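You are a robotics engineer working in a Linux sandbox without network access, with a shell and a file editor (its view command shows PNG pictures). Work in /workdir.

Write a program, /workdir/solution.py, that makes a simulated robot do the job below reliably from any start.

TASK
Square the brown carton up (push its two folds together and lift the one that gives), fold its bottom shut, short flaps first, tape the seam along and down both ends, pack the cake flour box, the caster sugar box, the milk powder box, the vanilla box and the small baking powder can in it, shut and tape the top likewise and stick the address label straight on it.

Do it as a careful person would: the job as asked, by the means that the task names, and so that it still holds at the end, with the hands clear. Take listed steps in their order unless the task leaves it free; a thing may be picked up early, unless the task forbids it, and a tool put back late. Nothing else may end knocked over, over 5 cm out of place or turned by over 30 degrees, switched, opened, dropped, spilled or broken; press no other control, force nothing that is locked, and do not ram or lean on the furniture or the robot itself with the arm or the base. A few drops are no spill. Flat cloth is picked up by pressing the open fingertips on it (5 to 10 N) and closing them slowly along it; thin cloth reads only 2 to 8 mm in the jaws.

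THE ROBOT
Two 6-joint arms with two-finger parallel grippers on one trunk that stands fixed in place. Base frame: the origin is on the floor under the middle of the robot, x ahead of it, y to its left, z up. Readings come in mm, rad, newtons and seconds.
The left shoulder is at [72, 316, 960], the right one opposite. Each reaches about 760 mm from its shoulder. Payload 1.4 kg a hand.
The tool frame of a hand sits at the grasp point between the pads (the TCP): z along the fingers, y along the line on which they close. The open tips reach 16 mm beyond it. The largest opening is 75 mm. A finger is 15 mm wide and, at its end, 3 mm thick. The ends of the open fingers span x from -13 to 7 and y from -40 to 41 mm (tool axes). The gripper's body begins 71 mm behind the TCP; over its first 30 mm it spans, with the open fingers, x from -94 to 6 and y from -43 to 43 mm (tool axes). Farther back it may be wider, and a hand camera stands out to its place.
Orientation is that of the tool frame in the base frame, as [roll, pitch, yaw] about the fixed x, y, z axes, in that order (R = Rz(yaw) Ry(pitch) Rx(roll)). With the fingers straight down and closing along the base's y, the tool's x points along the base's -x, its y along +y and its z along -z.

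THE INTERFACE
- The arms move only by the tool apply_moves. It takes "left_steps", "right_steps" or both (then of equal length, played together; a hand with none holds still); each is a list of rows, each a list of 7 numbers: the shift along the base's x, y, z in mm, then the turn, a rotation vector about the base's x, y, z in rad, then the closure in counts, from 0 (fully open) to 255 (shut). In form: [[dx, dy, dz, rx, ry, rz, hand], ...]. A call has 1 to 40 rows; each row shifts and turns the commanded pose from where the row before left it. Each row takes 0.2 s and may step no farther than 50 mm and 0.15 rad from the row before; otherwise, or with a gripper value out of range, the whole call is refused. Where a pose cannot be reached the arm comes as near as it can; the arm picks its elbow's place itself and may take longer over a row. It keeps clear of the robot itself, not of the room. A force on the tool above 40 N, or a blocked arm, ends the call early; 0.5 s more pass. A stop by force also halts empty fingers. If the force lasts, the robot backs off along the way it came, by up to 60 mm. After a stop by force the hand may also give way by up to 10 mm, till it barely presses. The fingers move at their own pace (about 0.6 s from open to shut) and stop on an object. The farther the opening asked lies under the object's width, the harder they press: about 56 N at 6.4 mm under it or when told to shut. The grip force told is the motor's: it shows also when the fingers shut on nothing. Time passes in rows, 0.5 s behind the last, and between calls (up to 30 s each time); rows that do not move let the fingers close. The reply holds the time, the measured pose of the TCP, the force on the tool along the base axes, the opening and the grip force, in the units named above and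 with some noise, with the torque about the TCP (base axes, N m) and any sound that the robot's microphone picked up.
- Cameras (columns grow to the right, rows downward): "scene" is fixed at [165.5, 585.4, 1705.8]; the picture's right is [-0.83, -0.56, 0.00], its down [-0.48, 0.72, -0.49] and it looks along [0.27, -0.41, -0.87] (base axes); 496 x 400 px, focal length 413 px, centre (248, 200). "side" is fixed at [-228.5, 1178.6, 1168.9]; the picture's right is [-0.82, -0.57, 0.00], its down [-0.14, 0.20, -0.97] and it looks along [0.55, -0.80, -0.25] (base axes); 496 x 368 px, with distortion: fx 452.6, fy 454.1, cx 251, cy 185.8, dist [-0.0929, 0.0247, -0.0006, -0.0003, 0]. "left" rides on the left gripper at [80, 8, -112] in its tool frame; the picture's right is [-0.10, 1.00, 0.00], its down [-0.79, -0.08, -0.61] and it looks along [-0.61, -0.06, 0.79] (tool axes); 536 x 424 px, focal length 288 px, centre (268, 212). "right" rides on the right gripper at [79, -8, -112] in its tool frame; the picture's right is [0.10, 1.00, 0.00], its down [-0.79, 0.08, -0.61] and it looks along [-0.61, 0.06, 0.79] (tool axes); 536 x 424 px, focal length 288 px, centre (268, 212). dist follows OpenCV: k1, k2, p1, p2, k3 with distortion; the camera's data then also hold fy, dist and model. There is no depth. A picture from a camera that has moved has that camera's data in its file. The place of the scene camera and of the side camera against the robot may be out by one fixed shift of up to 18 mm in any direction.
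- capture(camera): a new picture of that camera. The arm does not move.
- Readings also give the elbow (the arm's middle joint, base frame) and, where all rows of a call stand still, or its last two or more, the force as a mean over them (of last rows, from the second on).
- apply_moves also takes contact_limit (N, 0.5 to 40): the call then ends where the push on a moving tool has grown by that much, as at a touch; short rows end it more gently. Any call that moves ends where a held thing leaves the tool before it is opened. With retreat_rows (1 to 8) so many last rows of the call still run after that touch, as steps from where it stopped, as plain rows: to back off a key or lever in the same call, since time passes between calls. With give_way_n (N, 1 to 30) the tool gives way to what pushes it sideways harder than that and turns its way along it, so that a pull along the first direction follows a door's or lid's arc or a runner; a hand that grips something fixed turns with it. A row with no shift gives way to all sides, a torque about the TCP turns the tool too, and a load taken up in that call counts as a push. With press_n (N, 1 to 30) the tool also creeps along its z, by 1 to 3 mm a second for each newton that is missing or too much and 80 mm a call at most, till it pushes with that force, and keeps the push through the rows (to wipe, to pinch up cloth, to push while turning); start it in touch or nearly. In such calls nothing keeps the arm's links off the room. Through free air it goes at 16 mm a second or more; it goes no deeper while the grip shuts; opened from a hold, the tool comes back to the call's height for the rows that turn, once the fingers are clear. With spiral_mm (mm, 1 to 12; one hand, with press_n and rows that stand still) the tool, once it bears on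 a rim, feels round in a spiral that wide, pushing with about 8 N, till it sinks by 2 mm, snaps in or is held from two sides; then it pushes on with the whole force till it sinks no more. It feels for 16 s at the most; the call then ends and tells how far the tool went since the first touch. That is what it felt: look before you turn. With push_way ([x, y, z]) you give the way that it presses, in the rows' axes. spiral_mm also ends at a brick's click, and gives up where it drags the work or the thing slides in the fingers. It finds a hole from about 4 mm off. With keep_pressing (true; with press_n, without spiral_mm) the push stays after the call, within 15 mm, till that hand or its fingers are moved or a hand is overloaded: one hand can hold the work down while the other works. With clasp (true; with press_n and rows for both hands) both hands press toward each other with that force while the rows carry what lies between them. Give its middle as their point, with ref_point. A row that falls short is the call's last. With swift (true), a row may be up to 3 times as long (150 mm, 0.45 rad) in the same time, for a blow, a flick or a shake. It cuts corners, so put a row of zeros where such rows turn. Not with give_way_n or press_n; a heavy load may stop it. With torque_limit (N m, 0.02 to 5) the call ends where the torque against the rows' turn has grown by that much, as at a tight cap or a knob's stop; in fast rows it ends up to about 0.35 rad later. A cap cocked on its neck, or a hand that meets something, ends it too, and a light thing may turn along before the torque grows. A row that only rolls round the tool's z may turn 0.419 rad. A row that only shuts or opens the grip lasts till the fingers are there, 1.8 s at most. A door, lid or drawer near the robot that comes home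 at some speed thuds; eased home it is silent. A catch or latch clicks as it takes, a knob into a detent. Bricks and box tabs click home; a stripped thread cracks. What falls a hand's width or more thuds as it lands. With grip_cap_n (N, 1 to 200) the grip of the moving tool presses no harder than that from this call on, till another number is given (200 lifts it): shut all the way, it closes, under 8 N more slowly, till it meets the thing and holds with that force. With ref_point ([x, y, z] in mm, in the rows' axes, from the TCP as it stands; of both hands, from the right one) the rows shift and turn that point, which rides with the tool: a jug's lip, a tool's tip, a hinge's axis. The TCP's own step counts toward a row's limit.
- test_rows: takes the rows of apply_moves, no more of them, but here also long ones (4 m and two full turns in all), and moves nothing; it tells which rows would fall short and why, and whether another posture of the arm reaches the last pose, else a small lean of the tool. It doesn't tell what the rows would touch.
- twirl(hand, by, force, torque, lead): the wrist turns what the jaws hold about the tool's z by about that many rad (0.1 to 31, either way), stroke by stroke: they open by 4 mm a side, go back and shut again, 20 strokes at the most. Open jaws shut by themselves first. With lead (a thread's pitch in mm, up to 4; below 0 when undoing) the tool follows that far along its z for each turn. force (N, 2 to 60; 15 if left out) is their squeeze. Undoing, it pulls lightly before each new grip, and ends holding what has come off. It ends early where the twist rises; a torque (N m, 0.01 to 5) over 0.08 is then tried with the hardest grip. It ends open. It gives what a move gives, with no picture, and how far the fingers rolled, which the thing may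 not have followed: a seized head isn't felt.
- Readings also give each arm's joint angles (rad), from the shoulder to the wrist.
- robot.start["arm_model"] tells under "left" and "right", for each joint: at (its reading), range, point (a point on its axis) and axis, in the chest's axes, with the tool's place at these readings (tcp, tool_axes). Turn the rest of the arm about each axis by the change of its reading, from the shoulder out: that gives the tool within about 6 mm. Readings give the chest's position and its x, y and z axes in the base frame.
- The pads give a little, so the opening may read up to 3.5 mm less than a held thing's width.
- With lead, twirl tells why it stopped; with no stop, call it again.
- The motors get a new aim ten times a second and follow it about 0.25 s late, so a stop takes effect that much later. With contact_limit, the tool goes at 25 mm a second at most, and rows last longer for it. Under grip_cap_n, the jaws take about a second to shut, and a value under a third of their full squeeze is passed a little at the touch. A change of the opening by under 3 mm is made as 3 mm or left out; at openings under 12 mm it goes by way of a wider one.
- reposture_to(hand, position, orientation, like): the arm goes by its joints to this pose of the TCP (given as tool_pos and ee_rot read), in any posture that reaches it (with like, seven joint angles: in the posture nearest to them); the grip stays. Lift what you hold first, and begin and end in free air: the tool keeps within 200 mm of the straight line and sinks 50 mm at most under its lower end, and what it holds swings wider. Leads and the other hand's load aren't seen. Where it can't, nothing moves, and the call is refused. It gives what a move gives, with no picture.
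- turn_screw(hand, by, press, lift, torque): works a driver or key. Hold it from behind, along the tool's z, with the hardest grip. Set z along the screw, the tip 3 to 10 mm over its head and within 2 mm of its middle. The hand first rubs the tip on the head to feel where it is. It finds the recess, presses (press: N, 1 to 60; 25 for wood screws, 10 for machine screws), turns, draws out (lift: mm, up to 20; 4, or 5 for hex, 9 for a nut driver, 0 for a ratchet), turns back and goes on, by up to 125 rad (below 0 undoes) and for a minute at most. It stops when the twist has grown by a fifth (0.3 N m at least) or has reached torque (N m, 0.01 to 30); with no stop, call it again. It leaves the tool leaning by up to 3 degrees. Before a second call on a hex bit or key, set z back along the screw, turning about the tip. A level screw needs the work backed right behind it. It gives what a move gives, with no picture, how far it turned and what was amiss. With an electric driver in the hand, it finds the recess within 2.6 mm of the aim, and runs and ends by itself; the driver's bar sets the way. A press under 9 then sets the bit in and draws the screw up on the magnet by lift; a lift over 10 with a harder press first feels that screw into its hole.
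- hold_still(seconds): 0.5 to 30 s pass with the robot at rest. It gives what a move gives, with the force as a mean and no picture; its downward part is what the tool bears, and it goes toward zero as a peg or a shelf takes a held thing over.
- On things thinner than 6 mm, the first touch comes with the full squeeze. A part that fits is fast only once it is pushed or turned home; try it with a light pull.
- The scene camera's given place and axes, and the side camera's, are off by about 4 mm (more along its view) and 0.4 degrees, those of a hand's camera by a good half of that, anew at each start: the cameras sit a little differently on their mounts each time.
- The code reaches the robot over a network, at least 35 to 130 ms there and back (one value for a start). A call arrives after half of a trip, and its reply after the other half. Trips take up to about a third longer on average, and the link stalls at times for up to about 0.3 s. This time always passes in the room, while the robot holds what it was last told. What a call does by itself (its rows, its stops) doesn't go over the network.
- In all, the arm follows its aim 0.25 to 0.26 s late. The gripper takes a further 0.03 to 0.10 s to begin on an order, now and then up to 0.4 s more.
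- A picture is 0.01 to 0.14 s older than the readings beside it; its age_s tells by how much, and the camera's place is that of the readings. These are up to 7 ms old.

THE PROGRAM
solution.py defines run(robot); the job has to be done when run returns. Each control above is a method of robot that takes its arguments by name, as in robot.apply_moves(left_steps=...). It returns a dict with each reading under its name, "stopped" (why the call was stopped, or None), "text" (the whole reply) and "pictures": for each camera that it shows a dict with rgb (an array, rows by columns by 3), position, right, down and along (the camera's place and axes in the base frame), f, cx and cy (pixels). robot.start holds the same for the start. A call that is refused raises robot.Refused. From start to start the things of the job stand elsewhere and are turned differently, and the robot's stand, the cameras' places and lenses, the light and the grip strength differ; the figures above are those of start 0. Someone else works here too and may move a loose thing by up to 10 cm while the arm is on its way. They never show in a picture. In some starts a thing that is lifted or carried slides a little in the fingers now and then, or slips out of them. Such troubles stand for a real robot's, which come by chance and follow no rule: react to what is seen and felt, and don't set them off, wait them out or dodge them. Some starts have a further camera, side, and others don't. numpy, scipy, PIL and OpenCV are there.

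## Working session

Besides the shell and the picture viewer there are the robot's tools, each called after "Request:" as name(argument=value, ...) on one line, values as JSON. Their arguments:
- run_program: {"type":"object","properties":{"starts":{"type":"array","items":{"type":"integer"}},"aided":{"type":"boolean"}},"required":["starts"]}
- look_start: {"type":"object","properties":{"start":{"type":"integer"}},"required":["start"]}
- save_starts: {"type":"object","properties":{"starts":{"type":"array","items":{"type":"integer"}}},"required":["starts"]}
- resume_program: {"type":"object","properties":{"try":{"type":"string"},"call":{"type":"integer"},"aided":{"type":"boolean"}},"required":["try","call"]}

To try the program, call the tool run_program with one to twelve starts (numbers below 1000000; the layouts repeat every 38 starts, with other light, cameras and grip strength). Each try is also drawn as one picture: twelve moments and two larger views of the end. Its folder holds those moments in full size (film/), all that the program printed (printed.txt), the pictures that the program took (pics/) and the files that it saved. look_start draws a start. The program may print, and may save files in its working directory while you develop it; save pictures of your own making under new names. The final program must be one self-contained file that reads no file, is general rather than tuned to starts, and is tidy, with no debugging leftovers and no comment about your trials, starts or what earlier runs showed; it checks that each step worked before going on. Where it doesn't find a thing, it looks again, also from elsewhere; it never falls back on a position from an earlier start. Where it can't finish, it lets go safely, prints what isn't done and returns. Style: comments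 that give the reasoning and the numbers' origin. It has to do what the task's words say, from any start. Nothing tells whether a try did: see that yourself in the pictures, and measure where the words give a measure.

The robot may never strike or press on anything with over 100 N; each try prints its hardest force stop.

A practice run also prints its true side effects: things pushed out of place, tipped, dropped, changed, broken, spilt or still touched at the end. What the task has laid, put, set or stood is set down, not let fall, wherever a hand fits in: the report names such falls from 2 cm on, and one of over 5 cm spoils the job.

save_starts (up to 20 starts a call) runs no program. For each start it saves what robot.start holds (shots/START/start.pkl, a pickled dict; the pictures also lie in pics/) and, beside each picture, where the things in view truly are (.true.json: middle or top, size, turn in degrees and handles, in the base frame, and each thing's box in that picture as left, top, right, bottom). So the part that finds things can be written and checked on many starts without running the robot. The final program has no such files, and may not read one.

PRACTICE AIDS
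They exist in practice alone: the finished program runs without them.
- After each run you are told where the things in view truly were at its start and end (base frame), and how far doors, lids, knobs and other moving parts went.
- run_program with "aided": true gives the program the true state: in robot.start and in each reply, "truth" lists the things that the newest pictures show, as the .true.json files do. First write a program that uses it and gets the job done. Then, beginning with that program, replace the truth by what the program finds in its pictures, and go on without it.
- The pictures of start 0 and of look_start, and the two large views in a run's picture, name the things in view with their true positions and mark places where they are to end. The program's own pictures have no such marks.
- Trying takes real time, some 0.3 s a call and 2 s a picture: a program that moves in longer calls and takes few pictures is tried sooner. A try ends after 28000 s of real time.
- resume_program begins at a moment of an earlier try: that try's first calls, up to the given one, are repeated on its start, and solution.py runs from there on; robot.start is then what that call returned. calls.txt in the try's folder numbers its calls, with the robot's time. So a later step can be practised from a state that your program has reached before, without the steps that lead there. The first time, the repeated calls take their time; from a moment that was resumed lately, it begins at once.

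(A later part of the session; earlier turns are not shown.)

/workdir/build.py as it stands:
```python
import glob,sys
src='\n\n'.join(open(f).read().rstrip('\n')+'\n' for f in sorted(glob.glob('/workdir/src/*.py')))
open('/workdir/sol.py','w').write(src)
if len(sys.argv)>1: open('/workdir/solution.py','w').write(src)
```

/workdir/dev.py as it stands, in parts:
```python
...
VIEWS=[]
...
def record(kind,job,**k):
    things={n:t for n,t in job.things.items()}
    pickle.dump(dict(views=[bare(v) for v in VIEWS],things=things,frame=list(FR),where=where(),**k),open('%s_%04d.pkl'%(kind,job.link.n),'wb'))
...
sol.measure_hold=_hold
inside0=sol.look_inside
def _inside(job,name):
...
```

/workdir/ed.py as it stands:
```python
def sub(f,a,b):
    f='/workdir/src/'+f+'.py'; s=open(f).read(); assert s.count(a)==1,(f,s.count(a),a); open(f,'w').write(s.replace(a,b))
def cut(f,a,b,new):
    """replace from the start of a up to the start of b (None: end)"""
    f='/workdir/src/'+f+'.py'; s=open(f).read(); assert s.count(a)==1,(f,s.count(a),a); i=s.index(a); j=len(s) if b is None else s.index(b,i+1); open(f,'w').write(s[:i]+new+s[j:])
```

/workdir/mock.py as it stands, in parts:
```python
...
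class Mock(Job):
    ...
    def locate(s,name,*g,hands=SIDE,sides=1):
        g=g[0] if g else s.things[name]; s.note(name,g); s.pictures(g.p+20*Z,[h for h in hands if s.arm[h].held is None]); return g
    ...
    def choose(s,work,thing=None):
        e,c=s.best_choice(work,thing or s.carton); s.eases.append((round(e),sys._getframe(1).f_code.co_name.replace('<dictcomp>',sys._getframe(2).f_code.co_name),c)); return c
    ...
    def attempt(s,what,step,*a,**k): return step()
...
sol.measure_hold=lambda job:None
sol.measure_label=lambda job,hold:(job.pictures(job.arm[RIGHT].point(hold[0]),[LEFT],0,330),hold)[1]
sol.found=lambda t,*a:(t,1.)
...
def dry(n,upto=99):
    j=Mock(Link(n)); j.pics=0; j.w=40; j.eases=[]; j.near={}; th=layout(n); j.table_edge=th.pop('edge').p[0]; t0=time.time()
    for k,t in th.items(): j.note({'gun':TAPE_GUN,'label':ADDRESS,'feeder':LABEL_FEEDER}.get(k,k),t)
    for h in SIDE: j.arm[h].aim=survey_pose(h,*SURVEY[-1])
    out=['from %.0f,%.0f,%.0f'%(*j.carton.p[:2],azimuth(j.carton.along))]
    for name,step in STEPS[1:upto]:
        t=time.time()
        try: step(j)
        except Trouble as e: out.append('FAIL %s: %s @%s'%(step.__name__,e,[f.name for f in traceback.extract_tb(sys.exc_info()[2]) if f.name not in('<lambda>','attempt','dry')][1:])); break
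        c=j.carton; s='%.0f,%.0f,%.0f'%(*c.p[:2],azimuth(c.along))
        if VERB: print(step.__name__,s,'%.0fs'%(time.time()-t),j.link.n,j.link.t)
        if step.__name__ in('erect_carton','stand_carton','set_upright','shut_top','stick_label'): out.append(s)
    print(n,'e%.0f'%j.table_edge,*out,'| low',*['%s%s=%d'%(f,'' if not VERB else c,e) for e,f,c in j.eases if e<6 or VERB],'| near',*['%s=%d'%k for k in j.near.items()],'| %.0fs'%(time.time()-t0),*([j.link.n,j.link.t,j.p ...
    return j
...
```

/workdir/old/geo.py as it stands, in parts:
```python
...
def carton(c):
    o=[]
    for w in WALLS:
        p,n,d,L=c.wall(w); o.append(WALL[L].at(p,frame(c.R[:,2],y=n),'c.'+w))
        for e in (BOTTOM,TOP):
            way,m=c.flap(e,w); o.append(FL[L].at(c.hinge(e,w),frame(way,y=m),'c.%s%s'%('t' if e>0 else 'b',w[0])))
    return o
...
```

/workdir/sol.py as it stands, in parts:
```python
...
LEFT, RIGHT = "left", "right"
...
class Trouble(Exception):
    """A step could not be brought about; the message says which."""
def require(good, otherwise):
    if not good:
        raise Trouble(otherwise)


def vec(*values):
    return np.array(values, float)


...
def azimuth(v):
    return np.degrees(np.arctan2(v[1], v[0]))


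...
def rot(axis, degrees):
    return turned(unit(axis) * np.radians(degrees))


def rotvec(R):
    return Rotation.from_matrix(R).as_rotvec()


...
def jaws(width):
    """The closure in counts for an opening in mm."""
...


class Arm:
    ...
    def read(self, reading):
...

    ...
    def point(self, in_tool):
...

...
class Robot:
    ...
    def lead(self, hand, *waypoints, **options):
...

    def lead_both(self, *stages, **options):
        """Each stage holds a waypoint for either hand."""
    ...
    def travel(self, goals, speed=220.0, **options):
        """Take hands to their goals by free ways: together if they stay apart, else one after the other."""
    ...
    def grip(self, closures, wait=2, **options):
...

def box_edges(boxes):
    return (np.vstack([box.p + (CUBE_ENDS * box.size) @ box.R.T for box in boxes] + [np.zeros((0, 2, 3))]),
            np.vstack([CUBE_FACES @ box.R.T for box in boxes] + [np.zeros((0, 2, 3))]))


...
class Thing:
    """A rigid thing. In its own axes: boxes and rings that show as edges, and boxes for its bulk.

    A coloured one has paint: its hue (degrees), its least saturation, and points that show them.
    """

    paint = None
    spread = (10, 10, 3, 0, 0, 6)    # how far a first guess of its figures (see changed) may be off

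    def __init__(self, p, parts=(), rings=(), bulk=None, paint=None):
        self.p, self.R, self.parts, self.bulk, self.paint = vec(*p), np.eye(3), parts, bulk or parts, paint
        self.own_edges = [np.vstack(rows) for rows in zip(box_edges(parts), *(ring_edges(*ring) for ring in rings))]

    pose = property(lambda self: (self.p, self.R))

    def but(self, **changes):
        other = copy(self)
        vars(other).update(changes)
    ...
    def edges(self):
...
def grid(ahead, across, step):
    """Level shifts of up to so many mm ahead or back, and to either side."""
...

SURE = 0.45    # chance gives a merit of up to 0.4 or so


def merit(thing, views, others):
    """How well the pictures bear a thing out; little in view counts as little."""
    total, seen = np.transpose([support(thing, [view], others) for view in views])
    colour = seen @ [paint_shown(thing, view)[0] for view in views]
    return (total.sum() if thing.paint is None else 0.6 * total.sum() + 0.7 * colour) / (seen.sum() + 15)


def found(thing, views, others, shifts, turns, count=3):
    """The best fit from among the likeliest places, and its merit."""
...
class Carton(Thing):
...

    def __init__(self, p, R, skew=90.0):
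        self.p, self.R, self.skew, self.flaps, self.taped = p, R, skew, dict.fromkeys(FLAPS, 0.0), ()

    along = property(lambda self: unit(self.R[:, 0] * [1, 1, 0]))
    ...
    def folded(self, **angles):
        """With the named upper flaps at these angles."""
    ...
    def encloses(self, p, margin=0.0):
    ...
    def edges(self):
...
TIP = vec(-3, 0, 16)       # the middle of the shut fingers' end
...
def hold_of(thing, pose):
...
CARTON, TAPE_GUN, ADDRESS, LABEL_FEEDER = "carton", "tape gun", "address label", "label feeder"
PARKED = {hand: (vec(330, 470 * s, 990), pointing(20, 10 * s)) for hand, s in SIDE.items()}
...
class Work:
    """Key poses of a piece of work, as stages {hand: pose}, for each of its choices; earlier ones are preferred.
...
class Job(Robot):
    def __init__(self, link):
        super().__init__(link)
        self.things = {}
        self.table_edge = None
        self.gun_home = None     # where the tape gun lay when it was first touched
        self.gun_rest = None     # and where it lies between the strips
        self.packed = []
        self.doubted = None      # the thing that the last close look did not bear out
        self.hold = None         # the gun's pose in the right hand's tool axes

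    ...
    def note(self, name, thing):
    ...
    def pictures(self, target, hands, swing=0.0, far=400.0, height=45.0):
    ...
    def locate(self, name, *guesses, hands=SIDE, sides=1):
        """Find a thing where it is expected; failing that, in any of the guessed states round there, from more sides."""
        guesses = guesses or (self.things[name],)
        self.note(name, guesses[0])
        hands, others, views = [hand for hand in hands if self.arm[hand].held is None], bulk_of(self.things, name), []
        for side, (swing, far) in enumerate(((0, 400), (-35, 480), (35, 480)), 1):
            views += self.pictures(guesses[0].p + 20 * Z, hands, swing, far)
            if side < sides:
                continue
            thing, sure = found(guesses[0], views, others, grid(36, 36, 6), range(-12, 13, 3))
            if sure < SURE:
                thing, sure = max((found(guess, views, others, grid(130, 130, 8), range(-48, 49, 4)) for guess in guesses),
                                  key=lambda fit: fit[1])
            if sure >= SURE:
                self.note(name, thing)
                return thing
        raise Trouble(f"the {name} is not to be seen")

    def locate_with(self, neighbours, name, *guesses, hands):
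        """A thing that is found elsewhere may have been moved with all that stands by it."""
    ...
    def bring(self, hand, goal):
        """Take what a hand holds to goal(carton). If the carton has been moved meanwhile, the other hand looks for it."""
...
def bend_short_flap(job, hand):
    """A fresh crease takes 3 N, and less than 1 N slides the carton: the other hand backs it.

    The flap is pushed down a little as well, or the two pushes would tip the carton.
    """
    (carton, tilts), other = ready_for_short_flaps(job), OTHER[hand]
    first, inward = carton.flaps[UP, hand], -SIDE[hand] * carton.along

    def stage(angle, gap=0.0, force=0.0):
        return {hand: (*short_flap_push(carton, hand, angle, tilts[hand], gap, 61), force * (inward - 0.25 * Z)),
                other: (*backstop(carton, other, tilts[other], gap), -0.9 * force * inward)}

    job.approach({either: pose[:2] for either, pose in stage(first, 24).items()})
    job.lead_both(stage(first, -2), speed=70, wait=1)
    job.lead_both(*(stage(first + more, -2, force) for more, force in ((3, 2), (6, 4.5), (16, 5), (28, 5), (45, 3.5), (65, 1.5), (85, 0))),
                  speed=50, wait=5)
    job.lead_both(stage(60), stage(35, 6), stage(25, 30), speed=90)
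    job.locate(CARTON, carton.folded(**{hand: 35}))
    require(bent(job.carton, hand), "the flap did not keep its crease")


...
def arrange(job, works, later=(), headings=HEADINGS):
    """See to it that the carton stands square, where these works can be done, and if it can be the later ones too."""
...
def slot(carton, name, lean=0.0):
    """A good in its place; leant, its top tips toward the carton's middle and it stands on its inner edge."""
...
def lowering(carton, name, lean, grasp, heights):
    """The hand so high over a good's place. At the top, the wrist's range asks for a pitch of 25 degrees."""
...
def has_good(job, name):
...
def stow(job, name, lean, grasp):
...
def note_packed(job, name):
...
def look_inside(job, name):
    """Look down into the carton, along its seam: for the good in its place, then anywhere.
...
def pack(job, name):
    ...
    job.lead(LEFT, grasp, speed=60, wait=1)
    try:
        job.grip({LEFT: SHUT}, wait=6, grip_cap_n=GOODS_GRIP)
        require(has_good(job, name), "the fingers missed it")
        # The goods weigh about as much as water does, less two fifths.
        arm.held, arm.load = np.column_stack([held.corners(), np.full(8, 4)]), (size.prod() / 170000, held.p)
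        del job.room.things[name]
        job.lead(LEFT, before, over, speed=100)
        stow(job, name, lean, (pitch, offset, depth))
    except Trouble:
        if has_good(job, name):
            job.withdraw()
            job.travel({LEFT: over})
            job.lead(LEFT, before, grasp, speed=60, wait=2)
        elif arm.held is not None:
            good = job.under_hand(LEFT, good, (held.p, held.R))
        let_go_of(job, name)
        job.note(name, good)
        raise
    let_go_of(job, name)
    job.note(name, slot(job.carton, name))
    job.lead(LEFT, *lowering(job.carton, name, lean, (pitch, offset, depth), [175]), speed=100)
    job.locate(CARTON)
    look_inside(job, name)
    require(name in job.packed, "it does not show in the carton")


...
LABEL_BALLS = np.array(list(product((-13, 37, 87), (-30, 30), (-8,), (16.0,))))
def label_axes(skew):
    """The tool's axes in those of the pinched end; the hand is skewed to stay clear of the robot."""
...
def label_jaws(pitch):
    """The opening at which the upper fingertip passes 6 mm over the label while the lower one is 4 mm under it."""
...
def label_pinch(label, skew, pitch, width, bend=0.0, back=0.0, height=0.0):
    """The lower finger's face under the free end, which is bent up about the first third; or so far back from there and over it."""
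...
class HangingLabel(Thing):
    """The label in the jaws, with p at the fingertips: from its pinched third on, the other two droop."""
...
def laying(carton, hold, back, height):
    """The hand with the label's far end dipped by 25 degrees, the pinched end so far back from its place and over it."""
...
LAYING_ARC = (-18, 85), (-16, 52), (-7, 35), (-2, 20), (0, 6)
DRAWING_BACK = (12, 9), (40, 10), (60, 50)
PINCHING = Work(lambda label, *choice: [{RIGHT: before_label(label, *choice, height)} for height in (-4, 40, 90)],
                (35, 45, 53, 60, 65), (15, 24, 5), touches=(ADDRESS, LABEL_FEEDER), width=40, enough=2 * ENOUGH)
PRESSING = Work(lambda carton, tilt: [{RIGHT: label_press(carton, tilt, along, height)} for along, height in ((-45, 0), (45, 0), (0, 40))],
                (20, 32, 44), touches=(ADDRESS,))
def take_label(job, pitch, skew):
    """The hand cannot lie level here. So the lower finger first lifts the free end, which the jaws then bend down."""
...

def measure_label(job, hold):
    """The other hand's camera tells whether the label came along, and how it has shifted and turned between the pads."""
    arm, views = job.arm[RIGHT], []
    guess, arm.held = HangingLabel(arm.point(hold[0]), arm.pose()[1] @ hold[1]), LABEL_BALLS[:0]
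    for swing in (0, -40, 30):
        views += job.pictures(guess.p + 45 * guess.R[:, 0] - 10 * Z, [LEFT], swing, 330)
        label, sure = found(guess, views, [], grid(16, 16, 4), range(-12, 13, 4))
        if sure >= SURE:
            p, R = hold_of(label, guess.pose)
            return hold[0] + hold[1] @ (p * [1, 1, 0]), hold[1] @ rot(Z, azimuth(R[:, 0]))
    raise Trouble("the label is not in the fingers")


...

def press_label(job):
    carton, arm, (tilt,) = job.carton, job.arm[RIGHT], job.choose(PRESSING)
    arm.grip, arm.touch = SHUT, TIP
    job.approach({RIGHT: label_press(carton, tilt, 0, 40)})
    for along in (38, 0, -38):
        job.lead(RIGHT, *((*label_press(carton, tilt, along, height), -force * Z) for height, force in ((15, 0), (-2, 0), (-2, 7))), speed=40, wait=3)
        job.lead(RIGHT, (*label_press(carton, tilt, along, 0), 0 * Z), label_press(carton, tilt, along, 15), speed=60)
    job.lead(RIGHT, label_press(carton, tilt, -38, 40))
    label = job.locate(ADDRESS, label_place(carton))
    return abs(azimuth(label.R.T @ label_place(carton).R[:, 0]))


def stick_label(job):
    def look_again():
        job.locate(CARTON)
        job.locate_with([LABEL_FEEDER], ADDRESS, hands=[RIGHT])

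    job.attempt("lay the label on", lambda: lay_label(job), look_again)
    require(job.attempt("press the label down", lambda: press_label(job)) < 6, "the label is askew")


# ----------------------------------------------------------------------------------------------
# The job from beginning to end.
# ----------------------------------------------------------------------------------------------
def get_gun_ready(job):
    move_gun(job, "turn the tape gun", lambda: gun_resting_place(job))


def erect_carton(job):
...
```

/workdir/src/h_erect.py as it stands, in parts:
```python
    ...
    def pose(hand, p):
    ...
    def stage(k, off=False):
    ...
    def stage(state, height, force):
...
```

```bash
cd /workdir && cat > /tmp/p.py <<'E'
from ed import *
sub('c_sight','''SURE = 0.45    # chance gives a merit of up to 0.4 or so


def merit''','''def merit''')
sub('c_sight','''

def box_edges(boxes):''','''SURE = 0.45    # of a fit's merit, which runs from 0 to 1; chance gives up to 0.4 or so


def box_edges(boxes):''')
sub('c_sight','''    spread = (10, 10, 3, 0, 0, 6)    # how far a first guess of its figures (see changed) may be off
''','''    spread = (10, 10, 3, 0, 0, 6)    # how far a first guess of its figures (see changed) may be off
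    faintest = SURE                  # the merit that will do for the best fit of a wide search from several sides
''')
sub('d_carton','''    """

    def __init__(self, p, R, skew=90.0):''','''    """

    faintest = 0.37    # once it is shut, half of its edges lie between faces of the same shade

    def __init__(self, p, R, skew=90.0):''')
cut('g_job','''            thing, sure = found(guesses[0], views, others, grid(36''','''        raise Trouble(f"the {name} is not to be seen")

    def locate_with''','''            fits = [found(guesses[0], views, others, grid(36, 36, 6), range(-12, 13, 3))]
            # A thing that has been moved farther may still seem to fit nearby, by some of its edges.
            if fits[0][1] < SURE or side > 1 or self.doubted is not None:
                fits += [found(guess, views, others, grid(130, 130, 8), range(-48, 49, 4)) for guess in guesses]
            thing, sure = max(fits, key=lambda fit: fit[1])
            if sure >= (SURE if side == 1 else thing.faintest):
                self.note(name, thing)
                return thing
''')
sub('g_job',"# the gun's pose in the right hand's tool axes","# the pose of what the right hand holds, in its tool axes")
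sub('i_shut','''    job.lead_both(*(stage(first + more, -2, force) for more, force in ((3, 2), (6, 4.5), (16, 5), (28, 5), (45, 3.5), (65, 1.5), (85, 0))),
                  speed=50, wait=5)
    job.lead_both(stage(60), stage(35, 6), stage(25, 30), speed=90)
    job.locate(CARTON, carton.folded(**{hand: 35}))''','''    angles = first + vec(0.035, 0.07, 0.19, 0.33, 0.53, 0.76, 1) * (92 - first)
    job.lead_both(*(stage(angle, -2, force) for angle, force in zip(angles, (2, 4.5, 5, 5, 3.5, 1.5, 0))), speed=50, wait=5)
    job.lead_both(stage(60), stage(35, 6), stage(25, 30), speed=90)
    job.locate(CARTON, carton.folded(**{hand: 42}))''')
sub('l_pack','''        stow(job, name, lean, (pitch, offset, depth))
    except''','''        stow(job, name, lean, (pitch, offset, depth))
        require(has_good(job, name), "it slipped out of the fingers")
    except''')
sub('l_pack','''    job.note(name, slot(job.carton, name))
    job.lead(LEFT, *lowering(job.carton, name, lean, (pitch, offset, depth), [175]), speed=100)
    job.locate(CARTON)
    look_inside(job, name)
    require(name in job.packed, "it does not show in the carton")
''','''    job.note(name, slot(job.carton, name))
    job.lead(LEFT, *lowering(job.carton, name, lean, (pitch, offset, depth), [175]), speed=100)
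    require(job.locate(CARTON).encloses(job.things[name].p), "it was set down beside the carton")
    note_packed(job, name)
''')
cut('m_label','def measure_label','def press_label','''def put_label_back(job):
    label, (pitch, skew) = job.things[ADDRESS], job.choose(PINCHING, job.things[ADDRESS])
    job.travel({RIGHT: label_pinch(label, skew, pitch, 0, pitch, 0, 85)})
    job.lead(RIGHT, label_pinch(label, skew, pitch, 0, pitch), speed=40, wait=1)
    job.arm[RIGHT].held = None
    job.grip({RIGHT: jaws(label_jaws(pitch))}, wait=3)


def measure_label(job):
    """The other hand's camera tells whether the label came along, and how it has shifted and turned between the pads."""
    arm, (at, axes), views = job.arm[RIGHT], job.hold, []
    guess, arm.held = HangingLabel(arm.point(at), arm.pose()[1] @ axes), LABEL_BALLS[:0]
    for swing in (0, -40, 30):
        views += job.pictures(guess.p + 45 * guess.R[:, 0] - 10 * Z, [LEFT], swing, 330)
        label, sure = found(guess, views, [], grid(16, 16, 4), range(-12, 13, 4))
        if sure >= SURE:
            p, R = hold_of(label, guess.pose)
            return at + axes @ (p * [1, 1, 0]), axes @ rot(Z, azimuth(R[:, 0]))
    arm.held = None
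    raise Trouble("the label is not in the fingers")


def lay_label(job):
    arm = job.arm[RIGHT]
    if arm.held is None:
        pitch, skew = job.choose(PINCHING, job.things[ADDRESS])
        job.hold = TIP, label_axes(skew).T
        places = LAYING_ARC[::4] + DRAWING_BACK[1:]
        work = Work(lambda carton: [{RIGHT: laying(carton, job.hold, *place)} for place in places])
        arrange(job, [work, PRESSING], headings=range(35, 81, 5))
        take_label(job, pitch, skew)
    job.bring(RIGHT, lambda carton: laying(carton, job.hold, *LAYING_ARC[0]))
    hold = measure_label(job)
    job.lead(RIGHT, *(laying(job.carton, hold, *place) for place in LAYING_ARC), speed=30, wait=1)
    arm.held = None
    job.grip({RIGHT: jaws(10)}, wait=4)
    job.lead(RIGHT, *(laying(job.carton, hold, *place) for place in DRAWING_BACK), speed=30)


''')
cut('m_label','def stick_label',None,'''def stick_label(job):
    arm = job.arm[RIGHT]

    def look_again():
        job.travel(PARKED)
        job.locate(CARTON)
        if arm.held is None:
            job.locate_with([LABEL_FEEDER], ADDRESS, hands=[RIGHT])

    try:
        job.attempt("lay the label on", lambda: lay_label(job), look_again)
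    finally:
        if arm.held is not None:
            put_label_back(job)
    require(job.attempt("press the label down", lambda: press_label(job)) < 6, "the label is askew")
''')
s=open('mock.py').read().replace("sol.measure_label=lambda job,hold:(job.pictures(job.arm[RIGHT].point(hold[0]),[LEFT],0,330),hold)[1]","sol.measure_label=lambda job:(job.pictures(job.arm[RIGHT].point(job.hold[0]),[LEFT],0,330),job.hold)[1]"); open('mock.py','w').write(s)
s=open('dev.py').read().replace("inside0=sol.look_inside","""label0=sol.measure_label
def _label(job):
    VIEWS.clear(); MER.clear()
    try: r=label0(job); print('   label',job.link.n,'m%.2f/%dv'%(max(MER),len(VIEWS)),r[0]-job.hold[0],np.degrees(rotvec(r[1]@job.hold[1].T))); return r
    finally: record('lab',job)
sol.measure_label=_label
inside0=sol.look_inside"""); open('dev.py','w').write(s)
E
python3 - < /tmp/p.py && python3 build.py && cat lint.py && cat src/h_erect.py
```

```text
# undefined / unused names in sol.py
import ast,builtins,dis,re,sys
src=open('/workdir/sol.py').read(); tree=ast.parse(src); sys.path.insert(0,'/workdir'); import sol
used=set()
def walk(c):
    for i in dis.get_instructions(c):
        if i.opname in('LOAD_GLOBAL','LOAD_NAME'):
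            used.add(i.argval)
            if i.opname=='LOAD_GLOBAL' and not hasattr(sol,i.argval) and not hasattr(builtins,i.argval): print('undefined',i.argval,c.co_name)
    for k in c.co_consts:
        if hasattr(k,'co_code'): walk(k)
walk(compile(src,'sol','exec'))
print('unused',[n for n in vars(sol) if n not in used and not n.startswith('__') and n!='run'])
stored={n.attr for n in ast.walk(tree) if isinstance(n,ast.Attribute) and isinstance(n.ctx,ast.Store)}
loaded={n.attr for n in ast.walk(tree) if isinstance(n,ast.Attribute) and isinstance(n.ctx,ast.Load)}
members={m for c in vars(sol).values() if isinstance(c,type) and c.__module__=='sol' for m in vars(c) if not m.startswith('__')}
for n in ast.walk(tree):
    if isinstance(n,ast.Attribute) and isinstance(n.value,ast.Name) and n.value.id in('job','robot','self','arm','carton','view') and n.attr not in stored|members: print('no attribute',n.value.id,n.attr,n.lineno)
print('unused members',(members|stored)-loaded)
for f in ast.walk(tree):
    if isinstance(f,ast.FunctionDef):
        L={n.id for n in ast.walk(f) if isinstance(n,ast.Name) and isinstance(n.ctx,ast.Load)}
        u={n.id for n in ast.walk(f) if isinstance(n,ast.Name) and isinstance(n.ctx,ast.Store)}|{a.arg for a in f.args.args}
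        u-=L|{'_','self'}
        if u: print('unused in',f.name,u)
print(len(src.split('\n')),'lines; over 130:',sum(len(l)>130 for l in src.split('\n')))
# ----------------------------------------------------------------------------------------------
# From the flat carton to one that stands square with its bottom up.
# ----------------------------------------------------------------------------------------------
# A fold opens only if it is pushed at its hinge, between the two layers. With the hands leant in by
# 35 degrees, the upper corner of the fingertips is there when the lower one is on the table: at the
# left fold with shut jaws, at the right one, which hovers 5 mm, with the jaws 7 mm open.
FOLD_JAWS = {LEFT: 0, RIGHT: 7}
FOLD_TIP = {hand: TOE - s * (3 + FOLD_JAWS[hand] / 2) * Y for hand, s in SIDE.items()}
CREEP = 10    # seconds in which a crease that is held gives all that it will; it then keeps 0.6 of its angle


def fold_push(carton, hand, p, tilt):
    return with_point(p, rot(carton.away, -SIDE[hand] * 35) @ pointing(tilt, azimuth(carton.away)), FOLD_TIP[hand])


def lying(carton, skew):
    """The carton risen to this skew, with its near wall still where it lies on the table."""
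    risen = carton.but(skew=skew)
    return risen.at(risen.p + carton.wall(NEAR)[0] - risen.wall(NEAR)[0], risen.R)


def fold(carton, hand, offset):
    """A point on the left or right fold, so far from its middle away from the robot."""
    return carton.wall(NEAR if hand == LEFT else FAR)[0] + SIDE[hand] * LONG / 2 * carton.along + offset * carton.away


def roof_press(carton, skew, tilt, height):
    """The left fingertip on the wall that is uppermost, 70 mm from the right fold."""
    p = fold(lying(carton, skew), RIGHT, 0) + 70 * carton.along + (CARD + height) * Z
    return with_point(p, leaning(LEFT, carton.along, 18, tilt), TOE + 3 * Y)


def straining(hand, pose, force):
    """The pose that is commanded for the hand to push its fold with this force: the robot keeps that, too, off its body."""
    q = joints_for(hand, *pose)[0]
    return pose_at(hand, q + torques(hand, q, force, FOLD_TIP[hand]) / STIFFNESS)


def opening(carton, offset, *tilts):
    """Over the folds, at them, pushing them, and with the right one raised."""
    stages = [{hand: fold_push(carton, hand, fold(lying(carton, skew), hand, offset) + SIDE[hand] * gap * carton.along + height * Z, tilt)
               for hand, tilt in zip(SIDE, tilts)} for skew, gap, height in ((carton.skew, 6, 0), (carton.skew, 35, 48), (45, 0, 0), (100, 0, 0))]
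    return stages + [{hand: straining(hand, pose, -SIDE[hand] * 12 * carton.along) for hand, pose in stages[0].items()}]


SQUARE = Work(opening, (-25, -10, -38), (33, 21, 44), (33, 21, 44), touches=("table",))
OVERFOLD = Work(lambda carton, tilt: [{LEFT: roof_press(carton, skew, tilt, height)} for skew, height in ((95, 40), (138, 0))], (12, 22, 32))


def open_folds(job):
    """Push the folds together, and lead the right one up along its arc."""
    carton, (offset, *tilts) = job.carton, job.choose(SQUARE)
    along, flat = carton.along, carton.skew < 8

    def pose(hand, p):
        return fold_push(carton, hand, p, tilts[hand == RIGHT])

    def tip(hand):
        return job.arm[hand].point(FOLD_TIP[hand])

    def span():
        return np.linalg.norm(tip(LEFT) - tip(RIGHT))

    def go(left, *rights, force=0.0, speed=60):
        for hand, arm in job.arm.items():
            arm.push, arm.touch = -SIDE[hand] * force * unit(left - rights[-1]), FOLD_TIP[hand]
        job.lead_both(*({LEFT: pose(LEFT, left), RIGHT: pose(RIGHT, p)} for p in rights), speed=speed, wait=1)

    left, right = fold(carton, LEFT, offset) + 5 * along, fold(carton, RIGHT, offset) - 7 * along - 1.3 * Z
    # The fingertips' corners are blunt: in touch with both folds they read 6 mm less than the folds lie apart.
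    chord = np.linalg.norm(fold(carton, LEFT, 0) - fold(carton, RIGHT, 0)) - 6
    for hand, arm in job.arm.items():
        arm.grip = jaws(FOLD_JAWS[hand])
    job.approach({LEFT: pose(LEFT, left + 60 * Z), RIGHT: pose(RIGHT, right + 60 * Z)})
    go(left + 18 * Z, right + 18 * Z)
    job.settle(*SIDE, tries=2)
    # Touching the table tells its height better than pictures do. The left hand stays on it as a stop.
    go(left - 4 * Z, right - 4 * Z * flat, speed=40)
    # The right one creeps up to its fold in short steps, for its rubber would jam on the table in a long one.
    floor, rise = tip(RIGHT)[2], 0.0
    for _ in range(9):
        here, missing = tip(RIGHT), span() - chord
        if missing < 2.5:
            break
        job.lead(RIGHT, pose(RIGHT, vec(*here[:2], floor + rise) + min(missing + 4, 9) * along), speed=30, wait=1)
        rise = min(3.0, rise + 1.5 * ((tip(RIGHT) - here) @ along < 2) - max(0, tip(RIGHT)[2] - floor - 1.5))
    left, right = tip(LEFT), vec(*tip(RIGHT)[:2], floor)
    for force, sink in ((4, 3), (9, 2)) if flat else ():
        go(left - 3 * Z, right - sink * Z, force=force)
        require(abs(span() - chord) < 8, "the fingers are not on the folds")
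    left, right, closed = tip(LEFT), tip(RIGHT), span()
    hinge = right - WIDE * (Z * sind(carton.skew) - along * cosd(carton.skew))
    skew = carton.skew
    # The creases resist with 0.45 N m. Nearly flat, that takes 20 N, for want of leverage; then less and less.
    for goal, force in ((4, 15), (9, 20), (16, 17), (24, 12), (45, 6), (70, 3), (100, 3)):
        if goal > skew:
            angles = np.linspace(skew, goal, 2 + int((goal - skew) / 12))[1:]
            go(left - 2 * Z, *(hinge + WIDE * (Z * sind(angle) - along * cosd(angle)) for angle in angles), force=force)
            skew = goal
            if flat and goal <= 24:
                require(span() > closed - 20, "a finger slipped off its fold")
                require(goal < 24 or span() < closed - 4, "the fold did not give")
    carton = lying(carton, 100)
    job.note(CARTON, carton.at(carton.p + along * ((tip(RIGHT) - fold(carton, RIGHT, 0)) @ along), carton.R))


def square_up(job):
    """Open the carton, and bend it on to its stop at 135 degrees, from where it springs back to square."""
    for _ in range(3):
        if job.carton.skew < 8 and not job.suits(OPENING_UP, job.carton):
            drag_flat(job, OPENING_UP)
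    (tilt,) = job.choose(OVERFOLD)
    open_folds(job)
    carton, left, right = job.carton, job.arm[LEFT], job.arm[RIGHT]
    left.push = 0 * Z
    job.shift(LEFT, 35 * carton.along + 48 * Z)
    job.travel({LEFT: roof_press(carton, 100, tilt, 30)}, wait=1)
    job.settle(LEFT, tries=1)
    left.touch = TOE
    job.lead(LEFT, roof_press(carton, 100, tilt, 0), (*roof_press(carton, 100, tilt, -4), -2.5 * Z), speed=50, wait=1)
    right.push = 0 * Z
    job.lead(RIGHT, shifted(right.aim, -25 * carton.along), shifted(right.aim, 40 * Z - 70 * carton.along))
    job.lead(LEFT, *(roof_press(carton, skew, tilt, -5.5) for skew in np.linspace(105, 138, 6)), speed=60, wait=1)
    job.pause(CREEP + 2)
    job.lead(LEFT, *((*roof_press(carton, skew, tilt, height), 0 * Z) for skew, height in
                     ((130, -4), (122, -3), (115, -3), (108, -2), (101, -1), (95, 0), (95, 40))), speed=70)
    require(is_square(find_lying(job, 92)), "the carton sprang back out of square")


def is_square(carton):
    return abs(carton.skew - 90) < 9


def find_lying(job, skew):
    return job.locate(CARTON, *(lying(job.carton, guess) for guess in (skew, 2, 20, 40, 60, 78, 92, 108)))


# Carrying the carton by a long flap, as (pitch, share of the way, gap to the table). An edge that dragged
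# along the seam would shear the carton, so that part of the way, and the turn, come last.
LANDING = (1, 26), (1, 3), (1, -1)
RAISING = [(0, 0, 0), (11, 0, 0), (22, 0, 0), (38, 0, 3), (55, 0.35, 14), (72, 0.75, 24), *((90, *stage) for stage in LANDING)]
HOISTING = [(0, 0, 0), (0, 0, 10), (0, 0, 26), *((0, *stage) for stage in LANDING)]
SAG = 4    # degrees by which the carton's weight bends the flap that it hangs from


def pinching(states, wall, lean, aside, bends):
    """Stages that lead the carton through (state, flap's bend) pairs, with the way onto its flap before and off it after."""
    def stage(k, off=False):
        # Off the flap, the fingertips clear its edge by 10 to 20 mm. Leant more, the hand needs less reach upward.
        (state, bent), above = states[k], off and states[k][0].stands
        return {LEFT: flap_pinch(state, wall, state.flaps[UP, wall] + bent, 52 if above else lean, aside + 25 * above,
                                 59 + 45 * off + 11 * above, bends[k]), CARTON: state}

    return [stage(0, True), *map(stage, range(len(states))), stage(-1, True)]


def carrying(carton, goal, wall, lean, aside, bend=0.0):
    """Stages that stand the carton at the goal. If it lies, it is taken by its roof's flap.

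    The hand cannot lie level so near the robot: it begins steeper by bend degrees, and the flap bends that much.
    """
    turn, way = azimuth(goal.along) - azimuth(carton.along), goal.p - carton.p
    across, plan, states = way @ carton.away * carton.away, HOISTING if carton.stands else RAISING, []
    for pitch, share, gap in plan:
        R = rot(Z, share ** 3 * turn) @ rot(carton.along, pitch) @ carton.R
        states.append((carton.at(carton.p + share * across + share ** 3 * (way - across), R).resting(gap), -SAG * (gap > 0)))
    return pinching(states, wall, lean, aside, [max(bend - pitch, 0) for pitch, _, _ in plan])


def shearing(carton, wall, lean, aside):
    """Stages that square the standing carton: bent in, the flap presses the opposite edge down while its own wall is moved."""
    square = carton.but(skew=92.0)
    square = square.at(square.p + carton.wall(OPPOSITE[wall])[0] - square.wall(OPPOSITE[wall])[0], square.R)
    return pinching([(carton, 0), (carton, 10), (square, 10), (square, 0)], wall, lean, aside, [0] * 4)


STANDING_PINCHES = list(product((NEAR, FAR), (34, 20), (-20, 20)))
LYING_PINCHES = [(FAR, lean, aside, bend) for bend in (22, 32, 40) for aside in (-20, -55, 20) for lean in (34, 22, 44)]
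PICK_UP = Work(lambda carton, pinch: pinching([(lying(carton, 90), 0)], *pinch[:3], pinch[3:])[:2], LYING_PINCHES)
OPENING_UP = [SQUARE, OVERFOLD, PICK_UP]
SHEAR = Work(lambda carton, pinch: shearing(carton, *pinch), STANDING_PINCHES)


def handle(job, work, state):
    """Pinch a long flap, take the carton through the stages of this work, and let go."""
    stages, arm, lies = work.stages(state, *job.choose(work, state)), job.arm[LEFT], not job.carton.stands
    before, first, *way, landing, last, after = (stage[LEFT] for stage in stages)
    arm.grip, arm.touch = jaws(44), 0 * Z
    job.approach({LEFT: before})
    job.lead(LEFT, first, speed=70, wait=1)
    arm.grip = SHUT
    if lies:
        job.lead(LEFT, *(shifted(first, height * Z) for height in (0, 4, 10, 16)), way.pop(0), way.pop(0), speed=80, wait=1)
    else:
        job.grip({LEFT: SHUT}, wait=5)
    require(1 < arm.width < 6, "the fingers missed the flap")
    job.note(CARTON, stages[-1][CARTON].resting())
    job.lead(LEFT, *way, speed=100, wait=2)
    job.lead(LEFT, landing, last, speed=30, wait=2)
    job.catch_up([LEFT], Z)
    job.grip({LEFT: jaws(40)}, wait=3)
    job.lead(LEFT, after, wait=1)
    job.locate(CARTON)


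def carry(job, works, later):
    """Stand the carton, whether it lies or stands, where these works can be done, and if it can be the later ones too."""
    carton = job.carton
    pinches = [pinch for pinch in (STANDING_PINCHES if carton.stands else LYING_PINCHES)
               if job.ease(carrying(carton, carton, *pinch)[:2]) > 0]
    require(pinches, "the fingers cannot get at a long flap")
    way = Work(lambda goal, pinch: carrying(carton, goal, *pinch), pinches)
    upright = Carton(carton.p, np.column_stack([carton.along, -carton.away, Z])).resting()
    handle(job, way, job.standing_place([*works, way], later, upright))


def flat_press(carton, hand, tilt, out, offset, height):
    """A fingertip on the flat carton, so far out along the seam and offset away from the robot."""
    p = carton.p * [1, 1, 0] + SIDE[hand] * out * carton.along + offset * carton.away + (TABLE + 8 + height) * Z
    return touching(p, Z, leaning(hand, carton.along, min(out / 4.4, 25), tilt))


def dragging(goal):
    return Work(lambda carton, out, offset, tilt: [{hand: flat_press(state, hand, tilt, out, offset, height) for hand in SIDE}
                                                   for state in (carton, goal) for height in (0, 40)],
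                (140, 110, 88), (-15, 25), (20, 32, 44), touches=("table",))


def drag_flat(job, works):
    """Drag the flat carton by two fingertips to where these works can be done."""
    carton = job.carton
    rim = np.array([(x, y, 0, 0.0) for x, y in product(np.linspace(-185, 185, 13), np.linspace(-125, 125, 9)) if abs(x) > 180 or abs(y) > 120])

    def gap(state):
        axes = np.column_stack([state.along, -state.away, Z])
        return job.room.clearance(carried(rim, vec(*state.p[:2], TABLE + 4), axes), but=(CARTON, "table"))

    places, heading = [], azimuth(carton.along)
    for dx, dy, turn in product(range(-75, 76, 15), range(-60, 61, 12), range(-28, 29, 7)):
        state = carton.put(carton.p[0] + dx, carton.p[1] + dy, heading + turn)
        if gap(state) > 4 and gap(carton.put(*(state.p + carton.p)[:2] / 2, heading + turn / 2)) > min(4, gap(carton)) - 2:
            places.append((state, (np.hypot(dx, dy) + 2 * abs(turn)) / 1500 + np.exp((job.table_edge + 100 - state.p[0]) / 8)))
    goal = job.best_place(works, places)
    require(goal, "there is no place on the table where the carton can be opened")
    if distance(goal.pose, carton.pose) < 1:
        return
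    out, offset, tilt = job.choose(dragging(goal))

    def stage(state, height, force):
        # The card slides on the table at 0.3 of the load; the rubber tips hold on it at more.
        drag = 0.3 * force * (state is goal) * (goal.p - carton.p) / (np.linalg.norm(goal.p - carton.p) + 10)
        return {hand: (*flat_press(state, hand, tilt, out, offset, height), drag - force * Z) for hand in SIDE}

    for arm in job.arm.values():
        arm.grip, arm.touch = SHUT, TIP
    job.approach({hand: flat_press(carton, hand, tilt, out, offset, 40) for hand in SIDE})
    job.lead_both(stage(carton, 0, 0), stage(carton, -3, 3), speed=40, wait=1)
    job.lead_both(stage(goal, -3, 3), speed=40, wait=2)
    job.catch_up(SIDE, X + Y)
    job.relax()
    job.lead_both({hand: shifted(arm.aim, 40 * Z) for hand, arm in job.arm.items()}, speed=80)
    job.note(CARTON, goal)
    find_lying(job, carton.skew)
```

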